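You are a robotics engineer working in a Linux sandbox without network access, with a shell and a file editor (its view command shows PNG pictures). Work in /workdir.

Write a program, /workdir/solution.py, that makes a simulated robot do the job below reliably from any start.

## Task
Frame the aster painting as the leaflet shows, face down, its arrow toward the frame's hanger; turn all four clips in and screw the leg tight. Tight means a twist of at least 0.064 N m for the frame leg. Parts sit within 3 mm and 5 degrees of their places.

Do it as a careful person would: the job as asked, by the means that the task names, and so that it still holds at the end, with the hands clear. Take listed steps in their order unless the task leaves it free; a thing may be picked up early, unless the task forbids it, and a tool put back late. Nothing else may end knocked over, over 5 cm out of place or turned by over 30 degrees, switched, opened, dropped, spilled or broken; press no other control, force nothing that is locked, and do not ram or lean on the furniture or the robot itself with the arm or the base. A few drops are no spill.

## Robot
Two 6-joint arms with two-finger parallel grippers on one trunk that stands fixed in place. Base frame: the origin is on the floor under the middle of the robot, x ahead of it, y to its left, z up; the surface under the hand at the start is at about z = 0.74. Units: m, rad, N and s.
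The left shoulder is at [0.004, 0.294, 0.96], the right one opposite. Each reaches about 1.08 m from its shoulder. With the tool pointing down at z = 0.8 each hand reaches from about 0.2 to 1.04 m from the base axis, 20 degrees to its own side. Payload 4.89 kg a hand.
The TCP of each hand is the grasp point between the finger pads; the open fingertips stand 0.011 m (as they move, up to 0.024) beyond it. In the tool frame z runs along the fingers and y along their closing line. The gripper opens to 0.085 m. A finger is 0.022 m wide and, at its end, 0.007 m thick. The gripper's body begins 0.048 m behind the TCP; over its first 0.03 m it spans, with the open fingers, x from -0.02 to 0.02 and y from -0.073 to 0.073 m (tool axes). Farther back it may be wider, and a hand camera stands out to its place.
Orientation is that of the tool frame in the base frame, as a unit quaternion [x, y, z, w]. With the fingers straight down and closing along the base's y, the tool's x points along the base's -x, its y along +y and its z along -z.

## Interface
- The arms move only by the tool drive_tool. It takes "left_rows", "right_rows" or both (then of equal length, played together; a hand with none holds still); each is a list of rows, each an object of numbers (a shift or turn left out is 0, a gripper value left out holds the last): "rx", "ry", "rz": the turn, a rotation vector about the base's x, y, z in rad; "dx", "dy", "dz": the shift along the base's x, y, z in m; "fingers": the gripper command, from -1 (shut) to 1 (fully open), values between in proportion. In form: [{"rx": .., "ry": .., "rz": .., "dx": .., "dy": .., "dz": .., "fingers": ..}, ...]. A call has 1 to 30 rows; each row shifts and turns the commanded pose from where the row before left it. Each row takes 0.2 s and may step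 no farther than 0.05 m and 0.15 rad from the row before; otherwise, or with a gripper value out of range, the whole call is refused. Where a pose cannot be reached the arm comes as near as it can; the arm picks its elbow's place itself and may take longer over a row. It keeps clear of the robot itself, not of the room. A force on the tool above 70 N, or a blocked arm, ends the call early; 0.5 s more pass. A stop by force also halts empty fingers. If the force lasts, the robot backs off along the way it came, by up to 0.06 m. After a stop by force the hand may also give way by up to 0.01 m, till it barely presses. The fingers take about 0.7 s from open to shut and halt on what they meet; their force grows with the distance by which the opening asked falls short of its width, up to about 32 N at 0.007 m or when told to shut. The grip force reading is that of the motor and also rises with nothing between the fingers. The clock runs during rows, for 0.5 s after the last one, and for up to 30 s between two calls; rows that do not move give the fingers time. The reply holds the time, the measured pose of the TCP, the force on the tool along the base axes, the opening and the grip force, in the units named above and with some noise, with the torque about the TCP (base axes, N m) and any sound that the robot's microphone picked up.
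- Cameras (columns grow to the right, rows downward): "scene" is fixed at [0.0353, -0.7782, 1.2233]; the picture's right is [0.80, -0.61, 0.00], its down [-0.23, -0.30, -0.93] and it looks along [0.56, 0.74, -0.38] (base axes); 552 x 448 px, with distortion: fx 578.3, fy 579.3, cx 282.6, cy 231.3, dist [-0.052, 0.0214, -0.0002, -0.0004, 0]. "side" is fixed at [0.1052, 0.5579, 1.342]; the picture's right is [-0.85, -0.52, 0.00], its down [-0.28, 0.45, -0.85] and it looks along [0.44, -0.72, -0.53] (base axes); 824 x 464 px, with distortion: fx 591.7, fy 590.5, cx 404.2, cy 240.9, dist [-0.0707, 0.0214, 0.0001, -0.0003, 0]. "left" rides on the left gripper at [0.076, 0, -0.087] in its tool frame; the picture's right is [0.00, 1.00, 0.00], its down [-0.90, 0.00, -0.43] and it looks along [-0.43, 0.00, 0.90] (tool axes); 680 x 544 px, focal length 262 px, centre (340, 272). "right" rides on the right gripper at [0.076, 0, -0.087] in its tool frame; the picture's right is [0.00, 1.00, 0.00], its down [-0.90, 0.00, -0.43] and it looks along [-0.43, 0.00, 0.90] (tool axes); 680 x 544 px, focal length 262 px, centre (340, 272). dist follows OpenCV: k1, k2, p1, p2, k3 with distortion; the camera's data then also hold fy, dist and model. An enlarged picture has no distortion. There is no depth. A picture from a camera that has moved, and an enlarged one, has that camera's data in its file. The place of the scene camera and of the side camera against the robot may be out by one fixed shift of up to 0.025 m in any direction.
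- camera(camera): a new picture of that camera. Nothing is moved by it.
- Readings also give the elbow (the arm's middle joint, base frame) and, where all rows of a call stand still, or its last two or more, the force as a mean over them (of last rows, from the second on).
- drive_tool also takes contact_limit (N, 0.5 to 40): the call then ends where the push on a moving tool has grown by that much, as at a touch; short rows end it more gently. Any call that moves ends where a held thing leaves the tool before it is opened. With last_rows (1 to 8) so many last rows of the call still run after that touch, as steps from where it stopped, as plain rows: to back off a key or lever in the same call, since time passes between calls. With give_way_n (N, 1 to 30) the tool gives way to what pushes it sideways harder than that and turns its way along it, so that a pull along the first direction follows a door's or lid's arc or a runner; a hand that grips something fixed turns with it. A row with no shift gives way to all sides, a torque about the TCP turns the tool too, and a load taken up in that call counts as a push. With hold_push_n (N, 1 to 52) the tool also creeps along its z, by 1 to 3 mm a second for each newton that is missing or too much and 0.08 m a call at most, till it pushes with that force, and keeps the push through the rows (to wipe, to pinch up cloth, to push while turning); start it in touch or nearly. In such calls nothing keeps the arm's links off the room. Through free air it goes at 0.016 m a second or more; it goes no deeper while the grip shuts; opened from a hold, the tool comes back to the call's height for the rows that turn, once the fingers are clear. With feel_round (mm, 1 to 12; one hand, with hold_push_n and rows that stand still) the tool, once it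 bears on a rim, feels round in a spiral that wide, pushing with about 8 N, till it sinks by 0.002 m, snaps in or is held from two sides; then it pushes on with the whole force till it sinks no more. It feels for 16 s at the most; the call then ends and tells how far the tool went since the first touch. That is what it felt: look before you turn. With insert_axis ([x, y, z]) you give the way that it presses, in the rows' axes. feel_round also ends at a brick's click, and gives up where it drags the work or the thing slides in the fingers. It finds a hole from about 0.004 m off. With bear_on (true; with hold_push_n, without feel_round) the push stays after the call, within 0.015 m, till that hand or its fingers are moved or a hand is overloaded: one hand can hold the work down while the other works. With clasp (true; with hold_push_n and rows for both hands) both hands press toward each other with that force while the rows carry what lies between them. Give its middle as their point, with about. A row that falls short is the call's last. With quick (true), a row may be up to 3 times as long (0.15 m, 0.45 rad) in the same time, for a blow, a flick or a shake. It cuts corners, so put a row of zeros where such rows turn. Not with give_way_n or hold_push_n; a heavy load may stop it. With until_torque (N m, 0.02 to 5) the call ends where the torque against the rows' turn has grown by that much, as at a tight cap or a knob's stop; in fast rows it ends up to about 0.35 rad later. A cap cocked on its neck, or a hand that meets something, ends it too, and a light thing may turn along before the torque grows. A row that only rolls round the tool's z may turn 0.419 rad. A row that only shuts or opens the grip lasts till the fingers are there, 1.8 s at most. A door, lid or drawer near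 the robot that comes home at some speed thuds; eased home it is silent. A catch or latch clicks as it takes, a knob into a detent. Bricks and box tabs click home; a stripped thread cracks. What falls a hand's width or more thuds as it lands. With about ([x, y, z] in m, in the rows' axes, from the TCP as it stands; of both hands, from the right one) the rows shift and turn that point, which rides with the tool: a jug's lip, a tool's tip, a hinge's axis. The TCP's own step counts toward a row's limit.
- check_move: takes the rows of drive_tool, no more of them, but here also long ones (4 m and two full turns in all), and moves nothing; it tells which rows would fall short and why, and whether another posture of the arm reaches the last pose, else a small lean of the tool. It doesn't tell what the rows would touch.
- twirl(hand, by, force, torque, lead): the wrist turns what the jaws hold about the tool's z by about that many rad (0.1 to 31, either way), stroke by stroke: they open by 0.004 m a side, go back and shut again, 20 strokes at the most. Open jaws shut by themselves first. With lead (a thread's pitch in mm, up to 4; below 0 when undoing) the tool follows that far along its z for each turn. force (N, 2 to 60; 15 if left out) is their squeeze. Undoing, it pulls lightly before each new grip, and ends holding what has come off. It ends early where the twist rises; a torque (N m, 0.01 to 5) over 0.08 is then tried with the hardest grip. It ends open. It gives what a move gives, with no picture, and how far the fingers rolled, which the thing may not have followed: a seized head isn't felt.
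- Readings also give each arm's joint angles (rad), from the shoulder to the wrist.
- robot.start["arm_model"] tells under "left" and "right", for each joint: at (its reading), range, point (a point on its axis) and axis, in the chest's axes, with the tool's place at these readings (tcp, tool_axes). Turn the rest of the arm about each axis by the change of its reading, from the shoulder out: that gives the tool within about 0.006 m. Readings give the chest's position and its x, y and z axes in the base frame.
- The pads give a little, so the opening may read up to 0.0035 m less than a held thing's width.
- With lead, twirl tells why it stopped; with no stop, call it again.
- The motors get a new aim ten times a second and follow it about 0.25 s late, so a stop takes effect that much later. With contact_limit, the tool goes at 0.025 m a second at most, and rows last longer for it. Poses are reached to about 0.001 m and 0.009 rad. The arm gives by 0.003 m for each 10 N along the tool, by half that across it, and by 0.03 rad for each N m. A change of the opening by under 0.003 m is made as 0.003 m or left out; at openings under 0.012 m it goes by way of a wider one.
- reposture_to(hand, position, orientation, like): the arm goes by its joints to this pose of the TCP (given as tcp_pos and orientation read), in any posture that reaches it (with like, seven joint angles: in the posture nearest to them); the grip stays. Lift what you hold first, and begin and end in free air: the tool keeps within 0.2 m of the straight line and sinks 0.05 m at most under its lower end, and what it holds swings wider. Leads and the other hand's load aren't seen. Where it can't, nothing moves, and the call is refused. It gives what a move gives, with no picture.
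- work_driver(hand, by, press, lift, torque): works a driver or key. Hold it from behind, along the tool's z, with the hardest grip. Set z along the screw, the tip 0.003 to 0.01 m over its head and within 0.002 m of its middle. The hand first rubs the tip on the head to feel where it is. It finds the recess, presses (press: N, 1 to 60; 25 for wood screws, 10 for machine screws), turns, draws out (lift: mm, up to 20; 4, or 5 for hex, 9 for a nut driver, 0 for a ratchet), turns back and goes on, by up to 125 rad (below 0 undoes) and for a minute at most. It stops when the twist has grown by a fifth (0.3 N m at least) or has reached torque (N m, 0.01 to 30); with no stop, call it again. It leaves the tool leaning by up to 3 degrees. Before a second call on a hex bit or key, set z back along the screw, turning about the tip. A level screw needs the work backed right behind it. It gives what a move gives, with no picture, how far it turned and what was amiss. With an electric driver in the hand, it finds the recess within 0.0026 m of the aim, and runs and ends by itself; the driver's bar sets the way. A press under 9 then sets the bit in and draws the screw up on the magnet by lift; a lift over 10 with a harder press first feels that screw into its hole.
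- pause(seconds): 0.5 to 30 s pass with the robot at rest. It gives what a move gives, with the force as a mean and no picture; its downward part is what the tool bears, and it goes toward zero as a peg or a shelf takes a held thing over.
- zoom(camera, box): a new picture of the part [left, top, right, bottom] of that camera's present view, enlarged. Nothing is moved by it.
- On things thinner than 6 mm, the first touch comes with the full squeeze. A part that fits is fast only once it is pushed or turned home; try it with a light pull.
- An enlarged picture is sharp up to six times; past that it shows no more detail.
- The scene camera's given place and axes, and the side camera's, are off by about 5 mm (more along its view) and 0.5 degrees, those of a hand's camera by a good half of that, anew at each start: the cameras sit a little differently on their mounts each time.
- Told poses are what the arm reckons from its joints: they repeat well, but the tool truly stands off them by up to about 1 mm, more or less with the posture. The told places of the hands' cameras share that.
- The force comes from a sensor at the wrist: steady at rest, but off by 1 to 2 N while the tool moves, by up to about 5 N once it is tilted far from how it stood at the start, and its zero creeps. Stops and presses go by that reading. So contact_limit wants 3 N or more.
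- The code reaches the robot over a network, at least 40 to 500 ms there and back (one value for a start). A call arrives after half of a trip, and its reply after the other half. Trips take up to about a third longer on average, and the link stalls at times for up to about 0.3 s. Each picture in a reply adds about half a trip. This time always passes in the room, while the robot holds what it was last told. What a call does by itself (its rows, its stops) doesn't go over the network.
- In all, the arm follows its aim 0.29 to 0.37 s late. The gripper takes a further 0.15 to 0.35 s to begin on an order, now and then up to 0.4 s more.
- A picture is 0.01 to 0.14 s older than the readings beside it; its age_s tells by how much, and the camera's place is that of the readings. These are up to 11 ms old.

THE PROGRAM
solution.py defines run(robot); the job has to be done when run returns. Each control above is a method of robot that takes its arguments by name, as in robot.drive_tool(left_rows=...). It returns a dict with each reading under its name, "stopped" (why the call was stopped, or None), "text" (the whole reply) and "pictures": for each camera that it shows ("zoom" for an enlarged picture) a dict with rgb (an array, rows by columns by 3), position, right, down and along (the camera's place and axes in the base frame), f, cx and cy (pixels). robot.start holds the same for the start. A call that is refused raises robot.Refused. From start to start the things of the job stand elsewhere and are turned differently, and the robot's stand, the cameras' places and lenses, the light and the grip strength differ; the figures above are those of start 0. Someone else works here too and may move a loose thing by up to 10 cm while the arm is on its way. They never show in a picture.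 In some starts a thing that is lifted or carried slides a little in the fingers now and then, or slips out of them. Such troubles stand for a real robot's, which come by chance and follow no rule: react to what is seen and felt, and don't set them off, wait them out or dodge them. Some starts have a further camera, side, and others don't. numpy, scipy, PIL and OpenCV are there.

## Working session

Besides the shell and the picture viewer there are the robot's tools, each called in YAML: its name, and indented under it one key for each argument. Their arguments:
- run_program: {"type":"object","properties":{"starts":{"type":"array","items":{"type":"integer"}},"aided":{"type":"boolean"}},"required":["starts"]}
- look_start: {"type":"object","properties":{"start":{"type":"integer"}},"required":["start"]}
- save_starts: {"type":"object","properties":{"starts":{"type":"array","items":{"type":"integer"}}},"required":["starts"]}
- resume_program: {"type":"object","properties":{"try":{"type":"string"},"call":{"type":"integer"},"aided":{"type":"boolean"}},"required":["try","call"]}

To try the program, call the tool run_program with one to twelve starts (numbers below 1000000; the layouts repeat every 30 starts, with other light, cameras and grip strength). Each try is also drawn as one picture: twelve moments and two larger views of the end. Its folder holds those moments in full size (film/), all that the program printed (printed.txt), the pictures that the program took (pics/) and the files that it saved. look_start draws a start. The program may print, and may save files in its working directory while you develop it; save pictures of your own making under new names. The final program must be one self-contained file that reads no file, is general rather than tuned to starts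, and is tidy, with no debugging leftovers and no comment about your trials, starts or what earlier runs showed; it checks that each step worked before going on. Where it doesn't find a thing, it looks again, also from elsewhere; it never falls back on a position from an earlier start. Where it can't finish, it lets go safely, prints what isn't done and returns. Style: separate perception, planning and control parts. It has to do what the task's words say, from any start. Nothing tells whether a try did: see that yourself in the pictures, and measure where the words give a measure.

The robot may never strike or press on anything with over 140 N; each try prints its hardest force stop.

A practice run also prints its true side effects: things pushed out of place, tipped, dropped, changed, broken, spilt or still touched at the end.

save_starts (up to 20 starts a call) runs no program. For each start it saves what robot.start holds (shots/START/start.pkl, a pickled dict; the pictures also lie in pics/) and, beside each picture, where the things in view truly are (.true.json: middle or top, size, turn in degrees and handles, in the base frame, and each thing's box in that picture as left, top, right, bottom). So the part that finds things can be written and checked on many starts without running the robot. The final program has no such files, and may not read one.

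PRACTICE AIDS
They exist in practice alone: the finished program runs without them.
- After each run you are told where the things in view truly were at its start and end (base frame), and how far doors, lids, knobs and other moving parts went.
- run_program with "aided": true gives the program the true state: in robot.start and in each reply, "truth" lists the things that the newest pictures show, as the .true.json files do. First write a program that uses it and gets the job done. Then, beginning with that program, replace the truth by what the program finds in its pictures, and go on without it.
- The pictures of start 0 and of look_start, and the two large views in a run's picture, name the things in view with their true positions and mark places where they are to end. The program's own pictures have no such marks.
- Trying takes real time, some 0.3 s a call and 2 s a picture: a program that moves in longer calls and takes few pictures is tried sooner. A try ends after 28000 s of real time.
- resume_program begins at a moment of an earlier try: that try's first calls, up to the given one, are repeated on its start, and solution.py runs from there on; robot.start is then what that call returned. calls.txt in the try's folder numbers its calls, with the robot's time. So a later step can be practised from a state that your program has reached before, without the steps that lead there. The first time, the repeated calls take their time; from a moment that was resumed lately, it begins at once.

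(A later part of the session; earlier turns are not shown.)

```bash
cd /workdir && cat build.sh && wc -l src/* && cat src/00_head.py src/10_perception.py
```

```text
#!/bin/sh
# build.sh final | build.sh dev [extra.py]
cd /workdir
if [ "$1" = final ]; then cat src/[0-9]*.py > solution.py; else cat src/[0-9]*.py $2 dev/wrap.py > solution.py; fi
python3 -m py_compile solution.py && wc -l solution.py
  138 src/00_head.py
  479 src/10_perception.py
  188 src/20_planning.py
  159 src/30_control.py
  431 src/40_job.py
 1395 total
"""Frame the aster painting: lay in the four sheets, turn the clips in, screw the leg on.

The file has five parts: what is known of the kit and the gripper, perception,
planning, control, and the job that ties them together. Lengths are in metres,
angles in degrees unless a name says otherwise.
"""
from dataclasses import dataclass
from functools import partial

import cv2
import numpy as np
from scipy import ndimage
from scipy.optimize import least_squares
from scipy.spatial.transform import Rotation

# ---------------------------------------------------------------------------
# The kit, the gripper and basic geometry
# ---------------------------------------------------------------------------

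X, Y, Z = np.eye(3)

BOARD_HEIGHT_GUESS = 0.748      # of the green drawing board; measured before the work begins
BOARD_COLOUR = np.array([116.0, 130.0, 100.0])

# The frame's own axes: x points away from the hanger, z = 0 is its rim.
FRAME_SIZE = np.array([0.142, 0.192])
FRAME_HEIGHT = 0.016
REBATE_SIZE = np.array([0.104, 0.154])
REBATE_DEPTH = 0.010

# A sheet's own axes are the frame's once it lies in it as the leaflet shows.
SHEET_SIZE = np.array([0.102, 0.152])
THICKNESS = {"pane": 0.002, "mount": 0.002, "painting": 0.002, "backboard": 0.003}
STACK = tuple(THICKNESS)        # the leaflet's order, from the front of the frame to its back
SYMMETRIC = ("pane", "mount")   # these fit either way round
BOSS_RADIUS, BOSS_HEIGHT = 0.0085, 0.006

HOLDER_SIZE = np.array([0.0195, 0.07])      # the slotted blocks that the sheets stand in
BLOCK_SIZE = np.array([0.030, 0.030])       # the block that the leg stands on
STAND_HEIGHT = 0.012

SCREW_RADIUS = 0.003
FIN_REACH, FIN_HEIGHT = 0.014, 0.012        # a clip's grip: from its screw, over the rim
LEG_WIDTH, LEG_LENGTH, STUD_LENGTH = 0.015, 0.062, 0.005
LEG_PITCH = 0.8                             # mm a turn
LEG_TWIST = 0.12                            # N m; well over the 0.064 that counts as tight

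FULL_OPENING = 0.085
CAMERA_IN_TOOL = np.array([0.076, 0.0, -0.087])


def turn(axis, degrees):
    return Rotation.from_rotvec(np.radians(degrees) * np.asarray(axis, float)).as_matrix()


def unit(vector):
    return vector / np.linalg.norm(vector, axis=-1, keepdims=True)


def sign(value):
    return 1.0 if value >= 0 else -1.0


def wrap(degrees, period=360.0):
    return (degrees + period / 2) % period - period / 2


def heading(vector):
    return np.degrees(np.arctan2(vector[1], vector[0]))


def axes_from(x, z):
    """Right-handed axes with this z, and x as near to the given one as can be."""
    z = unit(np.asarray(z, float))
    y = unit(np.cross(z, x))
    return np.column_stack([np.cross(y, z), y, z])


def top_of(kind):
    """How high a sheet's upper face lies in the frame, over the rim."""
    return sum(THICKNESS[below] for below in STACK[:STACK.index(kind) + 1]) - REBATE_DEPTH


def fingertip(opening):
    """How far the fingertips stand beyond the TCP; they swing back as they open."""
    link, swing = 0.057, max(opening / 2 - 0.005, 0.0)
    return 0.0237 - link + np.sqrt(link ** 2 - swing ** 2)


@dataclass(frozen=True, eq=False)
class Pose:
    """A place and a set of axes (the columns)."""
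    origin: np.ndarray
    axes: np.ndarray

    @staticmethod
    def level(origin, yaw=0.0):
        return Pose(np.asarray(origin, float), turn(Z, yaw))

    x = property(lambda self: self.axes[:, 0])
    y = property(lambda self: self.axes[:, 1])
    z = property(lambda self: self.axes[:, 2])

    def at(self, local):
        return self.origin + np.asarray(local, float) @ self.axes.T

    def local(self, points):
        return (np.asarray(points, float) - self.origin) @ self.axes

    def moved_to(self, origin):
        return Pose(np.asarray(origin, float), self.axes)

    def shifted(self, shift):
        return self.moved_to(self.origin + shift)

    def turned(self, rotation, about=None):
        about = self.origin if about is None else about
        return Pose(about + rotation @ (self.origin - about), rotation @ self.axes)

    def carrying(self, other):
        """The pose that is `other` when told in this pose's axes."""
        return Pose(self.at(other.origin), self.axes @ other.axes)

    def relative(self, other):
        """`other` told in this pose's axes."""
        return Pose(self.local(other.origin), self.axes.T @ other.axes)

    def nudged(self, change):
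        """Shifted and turned in its own axes by six numbers (m, rad)."""
        change = np.asarray(change, float)
        return self.carrying(Pose(change[:3], Rotation.from_rotvec(change[3:]).as_matrix()))

    def step_to(self, other):
        """The shift and the rotation vector (rad) that lead to another pose."""
        twist = Rotation.from_matrix(other.axes @ self.axes.T).as_rotvec()
        return other.origin - self.origin, twist


# ---------------------------------------------------------------------------
# Perception
# ---------------------------------------------------------------------------

def balanced(rgb, gains):
    """A picture times its gains; overexposed wood gets back its red, and white stays white."""
    colours = (rgb * gains).astype(np.float32)
    red, green, blue = np.moveaxis(colours, -1, 0)
    np.maximum(red, green + 0.8 * (green - blue), out=red, where=rgb[..., 0] > 245)
    colours[rgb.min(-1) > 240] = 250 * gains.mean()
    return colours


class View:
    """A hand camera's picture, with the tool's pose and opening at that time.

    `mount` is the camera's error on its mount, as a nudge of its pose; `gains` even out
    its exposure and colour cast.
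    """

    def __init__(self, picture, tool, opening, mount, gains):
        self.rgb = cv2.GaussianBlur(balanced(picture["rgb"], gains), (0, 0), 0.6)
        self.focal, self.centre = picture["f"], np.array([picture["cx"], picture["cy"]])
        self.tool, self.opening = tool, opening
        self.told = Pose(np.asarray(picture["position"], float),
                         np.column_stack([picture[k] for k in ("right", "down", "along")]))
        self.camera = self.told.nudged(mount)

    def remounted(self, mount):
        self.camera = self.told.nudged(mount)
        return self

    def project(self, points, camera=None):
        seen = (camera or self.camera).local(points)
        return self.centre + self.focal * seen[..., :2] / np.maximum(seen[..., 2:], 1e-3)

    def behind_hand(self, points):
        """Which points the gripper itself may hide."""
        eye, far = self.tool.local(self.camera.origin), self.tool.local(points)
        hidden = np.zeros(far.shape[:-1], bool)
        for face in (0.014, 0.0, -0.014):
            share = (face - eye[0]) / np.minimum(far[..., 0] - eye[0], -1e-6)
            side = np.abs(eye[1] + share * (far[..., 1] - eye[1])) - self.opening / 2
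            back = fingertip(self.opening) + 0.005 - (eye[2] + share * (far[..., 2] - eye[2]))
            thickness = 0.014 + np.maximum(back - 0.02, 0) * 1.5
            finger = (back > 0) & (side > -0.005) & (side < thickness)
            hidden |= (share < 1) & (finger | (back > 0.048))
        return hidden

    def colours_at(self, pixels):
        """Colours at these pixels, NaN outside the picture."""
        spots = np.moveaxis(pixels[..., ::-1] - 0.5, -1, 0)
        return np.stack([ndimage.map_coordinates(self.rgb[..., k], spots, order=1, cval=np.nan)
                         for k in range(3)], -1)

    def colours(self, points):
        """Colours at these points, NaN where they are out of sight."""
        colours = self.colours_at(self.project(points))
        colours[self.behind_hand(points)] = np.nan
        return colours


def woodiness(colours):
    red, _, blue = np.moveaxis(colours, -1, 0)
    return (red - blue) / (red + blue + 20)


def greenness(colours):
    red, green, blue = np.moveaxis(colours, -1, 0)
    return (2 * green - red - blue) / (2 * green + red + blue + 20)


def is_wood(colours):
    return woodiness(colours) > 0.22


def is_green(colours):
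    return greenness(colours) > 0.035


def is_bare_board(colours):
    """Which colours are green and no redder than most green ones, as wood behind the pane is."""
    green = is_green(colours)
    redness = (colours[..., 0] - colours[..., 1]) / (colours[..., 0] + colours[..., 1] + 20)
    return green & (redness < np.median(redness[green]) + 0.04) if green.any() else green


def is_red(colours):
    red, green, blue = np.moveaxis(colours, -1, 0)
    return (red - green > 0.16 * (red + green)) & (green - blue < 0.5 * (red - green))


def is_violet(colours):
    _, green, blue = np.moveaxis(colours, -1, 0)
    return blue > 1.05 * green + 3


def is_odd(colours):
    """Which colours differ in hue from the most common one."""
    hue = colours / (colours.sum(-1, keepdims=True) + 20)
    return np.abs(hue - np.nanmedian(hue.reshape(-1, 3), 0)).sum(-1) > 0.09


def is_seen(colours):
    return np.isfinite(colours[..., 0])


def share(test, colours):
    """The share of the seen colours that pass the test."""
    return test(colours).sum() / max(is_seen(colours).sum(), 1)


def grid(pose, size, step):
    """Points on a rectangle in the pose's x-y plane; rows run along x."""
    x, y = (np.arange(-n, n + 1) * step for n in np.round(np.array(size) / 2 / step))
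    return pose.at(np.stack(np.broadcast_arrays(x[:, None], y[None, :], 0.0), -1))


def vote(views, points, test):
    """For each point: in how many views it passes the test, and in how many it is seen."""
    samples = [view.colours(points) for view in views]
    return sum(test(c).astype(int) for c in samples), sum(is_seen(c).astype(int) for c in samples)


def within(pose, size, points):
    return np.all(np.abs(pose.local(points)[..., :2]) <= np.array(size) / 2, -1)


def stencil(outer, inner, yaw, step):
    """An averaging kernel over a turned rectangle, less an inner one."""
    span = np.hypot(*outer)
    cells, middle = grid(Pose.level([0, 0, 0]), (span, span), step), Pose.level([0, 0, 0], yaw)
    kernel = within(middle, outer, cells)
    if inner is not None:
        kernel &= ~within(middle, inner, cells)
    return kernel / kernel.sum()


def average(image, kernel):
    return cv2.filter2D(image.astype(np.float32), -1, kernel.astype(np.float32),
                        borderType=cv2.BORDER_CONSTANT)


def best_matches(score, yaws, plane, points, least, apart):
    """Level poses at the peaks of score(yaw), a map over a plane's grid points; the best first."""
    best, best_yaw = np.full(points.shape[:2], -np.inf), np.zeros(points.shape[:2])
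    for yaw in yaws:
        scores = score(yaw)
        best_yaw[scores > best] = yaw
        best = np.maximum(best, scores)
    poses = []
    while best.max() > least:
        peak = np.unravel_index(best.argmax(), best.shape)
        poses.append(Pose.level(points[peak], heading(plane.x) + best_yaw[peak]))
        best[np.linalg.norm(points - points[peak], axis=-1) < apart] = -np.inf
    return poses


def rectangle(size):
    """The four sides of a rectangle, anticlockwise, as pairs of points."""
    corners = np.array([[1, -1, 0], [1, 1, 0], [-1, 1, 0], [-1, -1, 0]]) * np.append(size, 0) / 2
    return np.stack([corners, np.roll(corners, -1, 0)], 1)


def trace_edges(view, sides, outward, reach, contrast, floor):
    """The strongest edge within reach of each stretch of these sides.

    Returns the side's number and the edge's pixel for each stretch that has one,
    and for each side how many of its stretches are in sight.
    """
    shares = np.linspace(0.06, 0.94, 20)[:, None, None] + np.linspace(-0.02, 0.02, 5)[None, :, None]
    numbers, marks, in_sight = [], [], []
    for number, ((start, end), out) in enumerate(zip(sides, outward)):
        points = start + shares * (end - start)
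        pixels = view.project(points)
        along = unit(view.project(end) - view.project(start))
        across = np.array([along[1], -along[0]])
        across *= np.sign((view.project(start + 0.001 * out) - view.project(start)) @ across) or 1
        span = reach * view.focal / view.camera.local((start + end) / 2)[2] + 2
        offsets = np.arange(-span, span + 0.25, 0.5)
        profile = view.colours_at(pixels[:, :, None] + offsets[:, None] * across).mean(1)
        strength = contrast(profile[:, :-4], profile[:, 4:])
        usable = np.isfinite(strength).all(1) & ~view.behind_hand(points).any(1)
        in_sight.append(usable.sum())
        for pixel, row in zip(pixels[usable, 2], strength[usable]):
            peak = row.argmax()
            if 0 < peak < len(row) - 1 and row[peak] > floor:
                before, top, after = row[peak - 1:peak + 2]
                fine = 0.5 * (before - after) / min(before - 2 * top + after, -1e-9)
                numbers.append(number)
                marks.append(pixel + (offsets[peak + 2] + 0.5 * fine) * across)
    return np.array(numbers, int), np.reshape(marks, (-1, 2)), np.array(in_sight)


def fit_outline(views, outline, spread, reaches, contrast, floor):
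    """Fit numbers, all 0 at first, so that an outline lies on the pictures' edges.

    outline(numbers, view) gives the sides, their outward directions and the camera;
    `spread` is how far each number is likely to be off. Returns the numbers and, for
    each side, the share of it that lies on an edge (NaN if it is out of sight).
    """
    def misses(numbers, traces):
        parts = []
        for view, (which, marks, _) in zip(views, traces):
            sides, _, camera = outline(numbers, view)
            ends = view.project(sides, camera)[which]
            along, offset = unit(ends[:, 1] - ends[:, 0]), marks - ends[:, 0]
            scale = camera.local(sides.mean(1))[which, 2] / view.focal
            parts.append((along[:, 0] * offset[:, 1] - along[:, 1] * offset[:, 0]) * scale)
        return np.concatenate(parts)

    def softened(numbers, traces, noise):
        error = misses(numbers, traces) / noise
        return np.concatenate([np.sign(error) * np.sqrt(np.log1p(error ** 2)), numbers / spread])

    spread = np.asarray(spread, float)
    numbers = np.zeros(len(spread))
    for reach in reaches:
        traces = []
        for view in views:
            sides, outward, camera = outline(numbers, view)
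            as_seen = view.camera.carrying(camera.relative(Pose(np.zeros(3), np.eye(3))))
            traces.append(trace_edges(view, as_seen.at(sides), outward, reach, contrast, floor))
        numbers = least_squares(softened, numbers, x_scale=spread, args=(traces, reach / 4),
                                max_nfev=25).x
    in_sight = sum(trace[2] for trace in traces)
    hits = np.concatenate([trace[0] for trace in traces])[np.abs(misses(numbers, traces)) < 0.0012]
    on_edge = np.bincount(hits, minlength=len(in_sight))
    return numbers, on_edge / np.where(in_sight > 4, in_sight, np.nan)


def borne_out(support, least):
    """Whether a rectangle's sides that are in sight fix its pose and all lie on edges."""
    seen = np.isfinite(support)
    return seen[0::2].any() and seen[1::2].any() and support[seen].min() > least


def wood_ends(inner, outer):
    step = inner - outer
    return (step[..., 0] - step[..., 1]) / (inner + outer)[..., :2].mean((1, 2))[:, None]


def colour_changes(inner, outer):
    return np.abs(inner - outer).mean(-1) / (inner + outer).mean((1, 2))[:, None]


def slid(pose, numbers):
    """A pose after a shift along its x and y and a turn about its z."""
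    return pose.nudged([numbers[0], numbers[1], 0, 0, 0, numbers[2]])


def outline_of(pose, size):
    sides = rectangle(size)
    return pose.at(sides), unit(sides.mean(1)) @ pose.axes.T


def fit_wooden_top(view, guess, size, reaches=(0.008, 0.003, 0.0015), least=0.4):
    """The pose of a level wooden rectangle near the guess, or None if it isn't there.

    Its size may give a little, as bright wood looks larger than it is.
    """
    def outline(numbers, view):
        return *outline_of(slid(guess, numbers), size + numbers[3]), view.camera

    spread = (0.01, 0.01, 0.1, 0.0006)
    numbers, support = fit_outline([view], outline, spread, reaches, wood_ends, 0.02)
    return slid(guess, numbers) if borne_out(support, least) else None


def find_ring(view, plane, size, radius):
    """The middle of the clearest circle of this radius in a patch of a plane, and its contrast."""
    step = radius / 20
    points = grid(plane, np.array(size) + 2.4 * radius, step)
    colours = np.log(view.colours(points) + 10)
    slopes = np.nan_to_num(np.stack(np.gradient(colours, axis=(0, 1))))
    score = np.zeros(points.shape[:2])
    for angle in np.radians(np.arange(0, 360, 10)):
        way = np.array([np.cos(angle), np.sin(angle)])
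        across = np.sqrt(np.abs(np.tensordot(way, slopes, 1)).mean(-1))
        score += ndimage.shift(across, -20 * way, order=1) / 36
    best = np.unravel_index(ndimage.gaussian_filter(score, 0.8).argmax(), score.shape)
    return points[best], score[best] / max(np.median(score), 1e-6)


def board_gains(view):
    """The gains that give the board, the greenest thing on the table, its true colour."""
    colours = view.colours(grid(Pose.level([0.42, 0, BOARD_HEIGHT_GUESS]), (0.5, 1.0), 0.005))
    colours = colours[is_seen(colours)]
    green = greenness(colours)
    return BOARD_COLOUR / np.median(colours[green > np.percentile(green, 75)], 0)


# --- the frame

def spot_frame(views, rim_height):
    """Search the table for a ring of wood with the green board round it."""
    step = 0.003
    table = Pose.level([0.5, 0, rim_height])
    points = grid(table, (0.7, 1.2), step)
    (wood, seen), (green, _) = vote(views, points, is_wood), vote(views, points, is_green)
    wood, green = wood / np.maximum(seen, 1), green / np.maximum(seen, 1)

    def score(yaw):
        return (average(wood, stencil(FRAME_SIZE, REBATE_SIZE, yaw, step))
                + average(green - wood, stencil(FRAME_SIZE + 0.024, FRAME_SIZE, yaw, step)))

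    found = best_matches(score, range(-90, 90, 3), table, points, least=1.2, apart=0.2)
    return found[0] if found else None


def spot_board(views, height):
    """The middle of the green board's top, y along its length, or None."""
    points = grid(Pose.level([0.5, 0, height]), (0.8, 1.4), 0.004)
    green, seen = vote(views, points, is_green)
    labels, count = ndimage.label(ndimage.binary_opening(green > seen / 3, iterations=2))
    if count == 0:
        return None
    largest = labels == np.bincount(labels[labels > 0]).argmax()
    middle, size, angle = cv2.minAreaRect(points[largest][:, :2].astype(np.float32))
    return Pose.level([*middle, height], wrap(angle + (90 if size[0] > size[1] else 0), 180))


def calibrate(views, frame, height_known):
    """The camera's error on its mount and the frame's pose, from views all round it."""
    def placed(numbers):
        return slid(frame, numbers).shifted(numbers[3] * Z)

    def outline(numbers, view):
        return *outline_of(placed(numbers), FRAME_SIZE), view.told.nudged(numbers[4:])

    spread = (0.01, 0.01, 0.1, 1e-5 if height_known else 0.02) + (0.004,) * 3 + (0.008,) * 3
    numbers, support = fit_outline(views, outline, spread, (0.012, 0.004, 0.0015, 0.001),
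                                   wood_ends, 0.02)
    return (numbers[4:], placed(numbers)) if borne_out(support, 0.5) else None


def facing_from_hanger(view, frame):
    """The frame's pose with its x away from the hanger, or None if no hanger shows."""
    bare = [share(is_wood, view.colours(grid(frame.shifted(side * 0.065 * frame.x),
                                             (0.004, 0.036), 0.001))) for side in (-1, 1)]
    if abs(bare[0] - bare[1]) < 0.4:
        return None
    return frame if bare[0] < bare[1] else frame.turned(turn(Z, 180))


@dataclass(frozen=True, eq=False)
class Clip:
    """A turn clip in the frame's axes: its screw, and the way that it points."""
    screw: np.ndarray
    pointing: float

    @property
    def inward(self):
        across = np.argmax(np.abs(self.screw[:2]) - REBATE_SIZE / 2)
        return heading(-sign(self.screw[across]) * np.eye(3)[across])

    @property
    def to_go(self):
        return wrap(self.inward - self.pointing)


def find_clips(view, frame):
    """The turn clips in sight: dark bars with a bright screw head at one end, on the rim."""
    step = 0.0004
    points = grid(frame.shifted(0.0015 * Z), FRAME_SIZE, step)
    spots = frame.local(points)[..., :2]
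    colours = view.colours(points)
    red, _, blue = np.moveaxis(colours, -1, 0)
    on_rim = ((np.abs(spots) - REBATE_SIZE / 2).max(-1) > 0.003) & np.isfinite(red)
    if on_rim.sum() < 1000:
        return []
    wood = np.median(red[on_rim])
    red, blue = np.nan_to_num(red / wood, nan=1.0), np.nan_to_num(blue / wood)
    radii = np.linalg.norm(grid(Pose.level([0, 0, 0]), (0.01, 0.01), step), axis=-1)
    head, plate = radii < SCREW_RADIUS - 0.0004, np.abs(radii - SCREW_RADIUS - 0.001) < 0.0005
    metal = np.clip((0.3 - red + blue) / 0.15, 0, 1) * (red < 0.75) * ~is_green(colours)
    headness = average(blue, head / head.sum()) - average(red, plate / plate.sum())
    headness[~on_rim | (average(metal, plate / plate.sum()) < 0.2)] = -np.inf
    clips = []
    while headness.max() > -0.15 and len(clips) < 4:
        screw = spots.reshape(-1, 2)[headness.argmax()]
        distance = np.linalg.norm(spots - screw, axis=-1)
        headness[distance < 0.03] = -np.inf
        near = (distance > 0.009) & (distance < 0.019)
        ways, weights = unit(spots[near] - screw), metal[near]
        way = max(ways[::10], key=lambda way: weights[ways @ way > 0.96].sum())
        for _ in range(3):
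            way = unit((weights * (ways @ way > 0.9)) @ ways + 1e-9 * way)
        if weights[ways @ way > 0.98].mean() > 0.5:
            clips.append(Clip(np.append(screw, 0), heading(way)))
    return clips


def find_boss(view, frame):
    """The middle of the boss's top on a backboard that lies in the frame, or None."""
    top = frame.shifted((top_of("backboard") + BOSS_HEIGHT) * Z)
    middle, contrast = find_ring(view, top, (0.07, 0.03), BOSS_RADIUS)
    return middle if contrast > 1.6 else None


# --- the sheets and their stands

def find_stands(views, board, frame):
    """The tops of the holders and of the leg's block: wood that hides the board in every view."""
    step = 0.0015
    points = grid(board, (0.6, 1.0), step)
    bare = vote(views, points, is_bare_board)[0] > 0
    wood = vote(views, points, is_wood)[0] > 0
    islands = ndimage.binary_fill_holes(bare) & ~bare
    covered = ndimage.binary_closing(islands & wood, np.ones((5, 5)))
    covered &= ~within(frame, FRAME_SIZE + 0.01, points)

    def blobs(size, yaws, least):
        def score(yaw):
            return (average(covered, stencil(size + 0.002, None, yaw, step))
                    - average(covered, stencil(size + 0.016, size + 0.006, yaw, step)))

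        return best_matches(score, yaws, board, points + STAND_HEIGHT * Z, least, apart=0.06)

    return blobs(HOLDER_SIZE, range(-90, 90, 2), 0.5), blobs(BLOCK_SIZE, range(-45, 45, 3), 0.7)


def fit_standing(view, holder):
    """The sheet in a holder, x up and z toward the camera, or None if none stands there."""
    foot = holder.origin - STAND_HEIGHT * Z
    toward = holder.x * sign(holder.local(view.camera.origin)[0])
    upright = Pose(foot + SHEET_SIZE[0] / 2 * Z, axes_from(Z, toward))

    def placed(numbers, shift):
        return upright.shifted((shift + numbers[0]) * upright.y).turned(
            turn(upright.y, np.degrees(numbers[1])), foot)

    def fit_from(shift):
        def outline(numbers, view):
            sides, outward = outline_of(placed(numbers, shift), SHEET_SIZE + [0, numbers[2]])
            return sides[[0, 1, 3]], outward[[0, 1, 3]], view.camera

        numbers, support = fit_outline([view], outline, (0.01, 0.03, 0.002), (0.006, 0.003, 0.002),
                                       colour_changes, 0.015)
        return np.nansum(support), placed(numbers, shift)

    support, sheet = max(map(fit_from, (0.0, -0.01, 0.01, -0.02, 0.02)), key=lambda fit: fit[0])
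    return sheet if support > 1.3 else None


def read_face(view, face):
    """What sheet this face (z toward the camera) belongs to, and the sheet's own pose.

    The pose is None for the backboard's blank side, which tells nothing of the boss.
    """
    points = grid(face, SHEET_SIZE - 0.014, 0.001)
    colours = view.colours(points)
    x, y = np.moveaxis(face.local(points)[..., :2], -1, 0)
    ends, window = np.abs(y) > 0.061, (np.abs(x) < 0.028) & (np.abs(y) > 0.036) & (np.abs(y) < 0.05)

    def posed(x_sign, z_sign):
        return Pose(face.origin, axes_from(sign(x_sign) * face.x, z_sign * face.z))

    if share(is_wood, colours[ends | window]) > 0.6:
        odd = ndimage.binary_closing(is_odd(colours), iterations=2)
        labels, _ = ndimage.label(ndimage.binary_opening(odd, iterations=2))
        for label, box in enumerate(ndimage.find_objects(labels), 1):
            blob = labels == label
            if blob.sum() > 60 and np.abs(y[box]).max() < 0.02:
                return "backboard", posed(x[blob].mean(), 1)
        return "backboard", None
    if share(is_green, colours[window]) > 0.5:
        return "pane" if share(is_green, colours[ends]) > 0.5 else "mount", face
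    red, violet = is_red(colours), is_violet(colours)
    if red.sum() > max(violet.sum(), 200):
        widths = red.sum(1)
        rows = np.flatnonzero(widths)
        head = x[widths > 0.7 * widths.max(), 0].mean() - x[rows, 0].mean()
        return "painting", posed(-head, 1)
    if violet.sum() > 200:
        return "painting", posed(-x[violet].mean(), -1)
    return None, None
```

```bash
cd /workdir && cat src/20_planning.py src/30_control.py
```

```text
# ---------------------------------------------------------------------------
# Planning: where the tool has to be
# ---------------------------------------------------------------------------

GRIP_DEPTH = 0.032          # how much of a sheet, or of the leg, lies between the fingers
LEAST_DEPTH = 0.020         # a sheet that has slid out further is gripped anew
GRIP_PLAY = 0.022           # how much wider than a thing the fingers open round it
BOSS_BERTH = 0.025          # how far beside its boss the backboard is gripped
ENTRY_YAW = 32              # a sheet enters the rebate askew, so that its ends clear the rim
LEAN = 60                   # the slope at which the fingers open to lower it
LOWERING_OPENING = 0.020
FIN_OPENING = 0.016         # of the fingers round a clip's fin
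LEG_REACH = LEG_LENGTH + STUD_LENGTH + fingertip(LEG_WIDTH) - GRIP_DEPTH    # from TCP to stud tip
LOOK_HEIGHT = 0.22          # of the camera over the frame
HEADROOM = GRIP_DEPTH       # under a carried thing: it may slide that far and still be held
CLEAR_HEIGHT = 0.16         # of the TCP over the board: the fingers pass over all that stands

# Where a sheet's height in the frame is felt: two opposite corners, then the others.
SEAT_PROBES = np.array([[1, 1, 0], [-1, -1, 0], [1, -1, 0], [-1, 1, 0]]) * [0.036, 0.058, 0]


def downward(camera_side):
    """Tool axes with the fingers straight down and the camera on this side."""
    return axes_from(camera_side, -Z)


def either_way(direction, preferred):
    return direction * sign(direction @ preferred)


def eye_at(eye, axes):
    """The tool's pose that puts its camera at the eye."""
    return Pose(eye - axes @ CAMERA_IN_TOOL, axes)


def over_frame(frame, camera_side, shift=(0.0, 0.0), height=LOOK_HEIGHT):
    """A pose from which the camera sees the whole rim, and none of the frame's outer walls."""
    return eye_at(frame.at([*shift, height]) + 0.03 * camera_side, downward(camera_side))


def calibration_tour(frame, easy):
    """Poses that show the frame with the camera turned, tilted, near and far."""
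    along, across = either_way(frame.y, easy), either_way(frame.x, easy)
    tilted = turn(np.cross(Z, across), -20) @ downward(across)
    return [over_frame(frame, -along, (0.03, 0), 0.33),
            over_frame(frame, -along, (-0.04, 0)),
            eye_at(frame.at([0, 0, LOOK_HEIGHT]) + 0.02 * across, tilted),
            over_frame(frame, along, (-0.04, 0), 0.33),
            over_frame(frame, along, (0.04, 0))]


def survey_tour(board, easy, stagger):
    """Poses that show one end of the board from before, above and behind what stands on it."""
    outward, before = either_way(board.y, easy), either_way(board.x, -X)
    end = board.origin + (0.24 + stagger) * outward + 0.31 * Z
    return [eye_at(end + 0.16 * before, downward(before)),
            eye_at(end + 0.01 * before, downward(outward)),
            eye_at(end - 0.13 * before, downward(outward))]


def facing_holder(holder, easy, from_behind=False):
    """A pose that shows a face of the sheet in a holder."""
    before, along = either_way(holder.x, -X), either_way(holder.y, easy)
    if from_behind:
        return eye_at(holder.origin - 0.08 * before + 0.02 * along + 0.29 * Z, downward(along))
    return eye_at(holder.origin + 0.09 * before + 0.28 * Z, downward(before))


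def over_stand(stand, camera_side):
    return eye_at(stand.origin + 0.26 * Z, downward(camera_side))


def upright_in(holder, sheet, symmetric, frame):
    """A sheet's pose once the fingers have set it upright in its holder's slot.

    One that fits either way round is given the axes that spare the hand a half turn.
    """
    x, z = sign(sheet.x[2]) * Z, either_way(holder.x, sheet.z)
    if symmetric:
        x, z = -Z, either_way(holder.x, frame.x)
    along = holder.local(sheet.origin)[1]
    return Pose(holder.at([0, along, SHEET_SIZE[0] / 2 - STAND_HEIGHT]), axes_from(x, z))


def sheet_grip(kind, sheet, camera_side, clips):
    """The tool's pose in a standing sheet's own axes: on its upper edge, from above."""
    top = sign(sheet.x[2])
    beside = 0.0
    if kind == "backboard":
        in_the_way = [clip.screw[1] for clip in clips if top * clip.screw[0] > REBATE_SIZE[0] / 2]
        beside = -sign(sum(in_the_way)) * BOSS_BERTH
    return Pose(np.array([top * (SHEET_SIZE[0] / 2 + fingertip(0) - GRIP_DEPTH), beside, 0]),
                axes_from(sign(camera_side @ sheet.y) * Y, -top * X))


class LayDown:
    """The tool's poses for laying a sheet, held by a long edge, into the rebate.

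    The sheet is stood in the rebate, leant over with its foot against the wall, and
    let down on the lower finger like a lid.
    """

    def __init__(self, kind, grip, frame):
        self.grip, self.frame = grip, frame
        self.thickness = THICKNESS[kind]
        self.floor = top_of(kind) - self.thickness
        self.ground = -FRAME_HEIGHT if kind == STACK[0] else self.floor     # under it when askew
        self.afloat = 0.7 * self.floor      # a foot at this height is between the walls, and free
        self.top = sign(grip.origin[0])

    @property
    def depth(self):
        return SHEET_SIZE[0] / 2 + fingertip(0) - abs(self.grip.origin[0])

    @property
    def reach(self):
        """From the TCP to the sheet's foot."""
        return SHEET_SIZE[0] / 2 + abs(self.grip.origin[0])

    def slide(self, by):
        """Take note that the sheet has slid this far out of the fingers."""
        self.grip = self.grip.shifted(self.top * by * X)

    def holding(self, foot, slope):
        axes = turn(Y, -self.top * slope)
        sheet = Pose(foot + self.top * SHEET_SIZE[0] / 2 * axes[:, 0], axes)
        return self.frame.carrying(sheet).carrying(self.grip)

    def upright(self, foot_height, yaw=0.0):
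        return self.holding(foot_height * Z, 90).turned(turn(Z, yaw), self.frame.origin)

    def leaning_over(self):
        slope = np.radians(LEAN)
        to_wall = REBATE_SIZE[0] / 2 - self.thickness / 2 * np.sin(slope) - 0.0005
        return [self.holding([-self.top * to_wall * part, 0,
                              self.floor + 0.001 + self.thickness / 2 * np.cos(slope) * part],
                             90 - (90 - LEAN) * part) for part in np.linspace(0.1, 1, 10)]

    def lowering(self):
        """With the fingers open: down the arc, a push toward the wall, and away."""
        held = self.frame.relative(self.holding(np.zeros(3), LEAN))
        pad_normal = turn(Y, -self.top * LEAN)[:, 2]

        def bearing(slope, depth):
            run = (REBATE_SIZE[0] / 2 - self.thickness * np.sin(slope)
                   - SHEET_SIZE[0] * np.cos(slope))
            edge = np.array([-self.top * run, held.origin[1],
                             self.floor + SHEET_SIZE[0] * np.sin(slope)])
            return self.frame.carrying(held.moved_to(
                edge + pad_normal * LOWERING_OPENING / 2
                - held.z * (fingertip(LOWERING_OPENING) - depth)))

        last_depth, lean = 0.011, np.radians(LEAN)
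        edge_height = 0.003 + 0.007 * np.cos(lean) + last_depth * np.sin(lean)
        slopes = np.linspace(lean - 0.1, np.arcsin((edge_height - self.floor) / SHEET_SIZE[0]), 12)
        arc = [bearing(*step) for step in zip(slopes, np.linspace(self.depth, last_depth, 12))]
        away = self.top * self.frame.x
        return arc + [arc[-1].shifted(0.001 * mm * away) for mm in (-1, -2, -2, *range(0, 18, 2))]


def slide_off_rim(heights):
    """Where to press on a sheet that has these heights at the probes, and which way to push it."""
    slope = np.array(heights) @ np.sign(SEAT_PROBES) / 2
    uphill = np.sign(slope) * (np.abs(slope) > max(0.6 * np.abs(slope).max(), 0.001))
    return uphill * SEAT_PROBES[0], -max(0.004, 0.6 * max(heights)) * uphill


def clip_swing(frame, clip, easy):
    """The tool's poses that take a clip by its fin and swing it in."""
    screw = frame.at(clip.screw)
    pointing = frame.axes @ turn(Z, clip.pointing)[:, 0]
    camera_side = pointing * sign(turn(Z, clip.to_go / 2) @ pointing @ easy)
    grip = Pose(screw + FIN_REACH * pointing + (0.0045 + fingertip(0)) * Z, downward(camera_side))
    return [grip.turned(turn(Z, angle), screw) for angle in np.linspace(0, clip.to_go, 13)]


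def holding_leg(stud_tip):
    return Pose(stud_tip + LEG_REACH * Z, downward(-X))


def carrying_height(start, end, standing, board):
    """How high a held thing's foot must pass between two places, over all that stands near by."""
    way = np.linspace(start, end, 12)
    near = [height for place, size, height in standing
            if np.any(np.all(np.abs(place.local(way)[:, :2]) < size, -1))]
    return board.origin[2] + max(near, default=FRAME_HEIGHT + FIN_HEIGHT) + HEADROOM


# ---------------------------------------------------------------------------
# Control
# ---------------------------------------------------------------------------

class Failed(Exception):
    """A step can't be done."""


class Slipped(Exception):
    """The held thing has left the fingers."""


class Hand:
    """One arm with its gripper and camera."""

    def __init__(self, robot, name):
        self.robot, self.name = robot, name
        self.side = 1.0 if name == "left" else -1.0
        self.easy = unit(-X + 0.7 * self.side * Y)      # the camera's side with the wrist mid-range
        self.mount, self.gains = np.zeros(6), None      # of its camera
        self.board_height = BOARD_HEIGHT_GUESS          # as this arm feels it
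        self.held_width = self.taken_at = None
        self.read(robot.start)

    def read(self, reply):
        self.reply = reply
        self.pose = Pose(np.array(self.reading("tcp_pos"), float),
                         Rotation.from_quat(self.reading("orientation")).as_matrix())
        self.opening = self.reading("finger_gap")

    def reading(self, name):
        return self.reply[f"{self.name}_{name}"]

    def drive(self, rows, **options):
        """Play rows; returns why they were cut short, or None."""
        for first in range(0, len(rows), 30):
            batch = {f"{self.name}_rows": rows[first:first + 30]}
            self.read(self.robot.drive_tool(**batch, **options))
            stopped = self.reply["stopped"]
            gone = "held thing" in (stopped or "")
            if self.held_width and (gone or self.opening < self.held_width / 2):
                self.held_width = None
                raise Slipped("what it held has left the fingers")
            if stopped:
                return stopped
        return None

    def follow(self, poses, step=0.04, opening=None, **options):
        """Go through the poses in straight lines, at most `step` a row."""
        rows, here = [], self.pose
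        for pose in poses:
            shift, twist = here.step_to(pose)
            count = int(max(np.linalg.norm(shift) / step, np.linalg.norm(twist) / 0.14)) + 1
            row = (np.append(shift, twist) / count).tolist()
            rows += [dict(zip(("dx", "dy", "dz", "rx", "ry", "rz"), row)) for _ in range(count)]
            here = pose
        if opening is not None:
            rows[0]["fingers"] = 2 * opening / FULL_OPENING - 1
        return self.drive(rows + [{}], **options)

    def is_at(self, pose, tolerance):
        shift, twist = self.pose.step_to(pose)
        return np.linalg.norm(shift) < tolerance and np.linalg.norm(twist) < 0.01 + 8 * tolerance

    def move(self, pose, via=(), step=0.04, opening=None, tolerance=0.003):
        """Go to a pose through free air, and make sure of it."""
        for _ in range(3):
            stopped = self.follow([*via, pose], step, opening)
            if stopped and "held thing" not in stopped:
                raise Failed(f"the {self.name} hand was stopped: {stopped}")
            if self.is_at(pose, tolerance):
                return
            via = ()
        if not self.is_at(pose, max(tolerance, 0.003)):
            raise Failed(f"the {self.name} hand can't reach {pose.origin.round(3)}")

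    def travel(self, pose, height, step=0.04, opening=None, tolerance=0.003):
        """Go to a pose, crossing no lower than this height and never winding the wrist round."""
        rest = downward(self.easy)
        ends = [Rotation.from_matrix(p.axes @ rest.T).as_rotvec() for p in (self.pose, pose)]
        start, end = (p.origin + max(height - p.origin[2], 0) * Z for p in (self.pose, pose))
        via = [Pose(start + (end - start) * part,
                    Rotation.from_rotvec(ends[0] + (ends[1] - ends[0]) * part).as_matrix() @ rest)
               for part in (0.0, 0.5, 1.0)]
        self.move(pose, via, step, opening, tolerance)

    def feel(self, pose, step=0.0015, force=4):
        """Go slowly toward a pose; tells whether something firm was met on the way."""
        for _ in range(5):
            before = self.pose
            if self.follow([pose], step, contact_limit=force) is None:
                return False
            if self.is_at(before, 0.0008):
                break
            step = min(step, 0.001)
        return True

    def height_under(self, point, camera_side, lowest, highest):
        """The height of what lies under a point, felt with the shut fingertips, or None."""
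        def tips_at(height):
            return Pose(np.append(point[:2], height + fingertip(0)), downward(camera_side))

        self.travel(tips_at(highest), highest + fingertip(0) + 0.01, opening=0.0)
        if not self.feel(tips_at(lowest)):
            return None
        return self.pose.origin[2] - fingertip(0)

    def drag(self, poses, step=0.004):
        """Press on what the fingertips touch, and take it along."""
        self.follow([self.pose] * 4 + list(poses), step, hold_push_n=4)

    def rise(self, by, step=0.04):
        self.move(self.pose.shifted(by * Z), step=step)

    def open(self, opening):
        self.held_width = None
        self.drive([{"fingers": 2 * opening / FULL_OPENING - 1}])

    def grip(self, width):
        """Shut the fingers; tells whether they hold something about that wide."""
        self.open(0.0)
        if not width / 2 < self.opening < width + 0.003:
            return False
        self.held_width, self.taken_at = self.opening, self.pose
        return True

    def grip_deeper(self, by):
        """Let a standing sheet lean between the fingers, and take it again further down."""
        width, taken_at = self.held_width, self.taken_at
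        self.open(width + 0.012)
        self.follow([self.pose.shifted(by * self.pose.z)], step=0.005)
        if not self.grip(width):
            raise Slipped("the sheet is not between the fingers")
        self.taken_at = taken_at

    def look(self):
        picture = self.robot.camera(camera=self.name)["pictures"][self.name]
        view = partial(View, picture, self.pose, self.opening, self.mount)
        if self.gains is None:
            self.gains = board_gains(view(np.ones(3)))
        return view(self.gains)

    def screw_in(self, torque, lead):
        """Turn what is between the fingers by up to six turns; tells whether it took the torque."""
        self.held_width = None
        for _ in range(3):
            self.read(self.robot.twirl(hand=self.name, by=4 * np.pi, force=15, lead=lead,
                                       torque=torque))
            if "torque asked for" in self.reply["text"]:
                return True
        return False

    def turn_on(self, degrees):
        """Grip and turn on slowly about the tool's z; at a firm stop the fingers slip."""
        self.open(0.0)
        angles = np.linspace(0, degrees, 8)
        self.follow([self.pose.turned(turn(self.pose.z, angle)) for angle in angles])
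```

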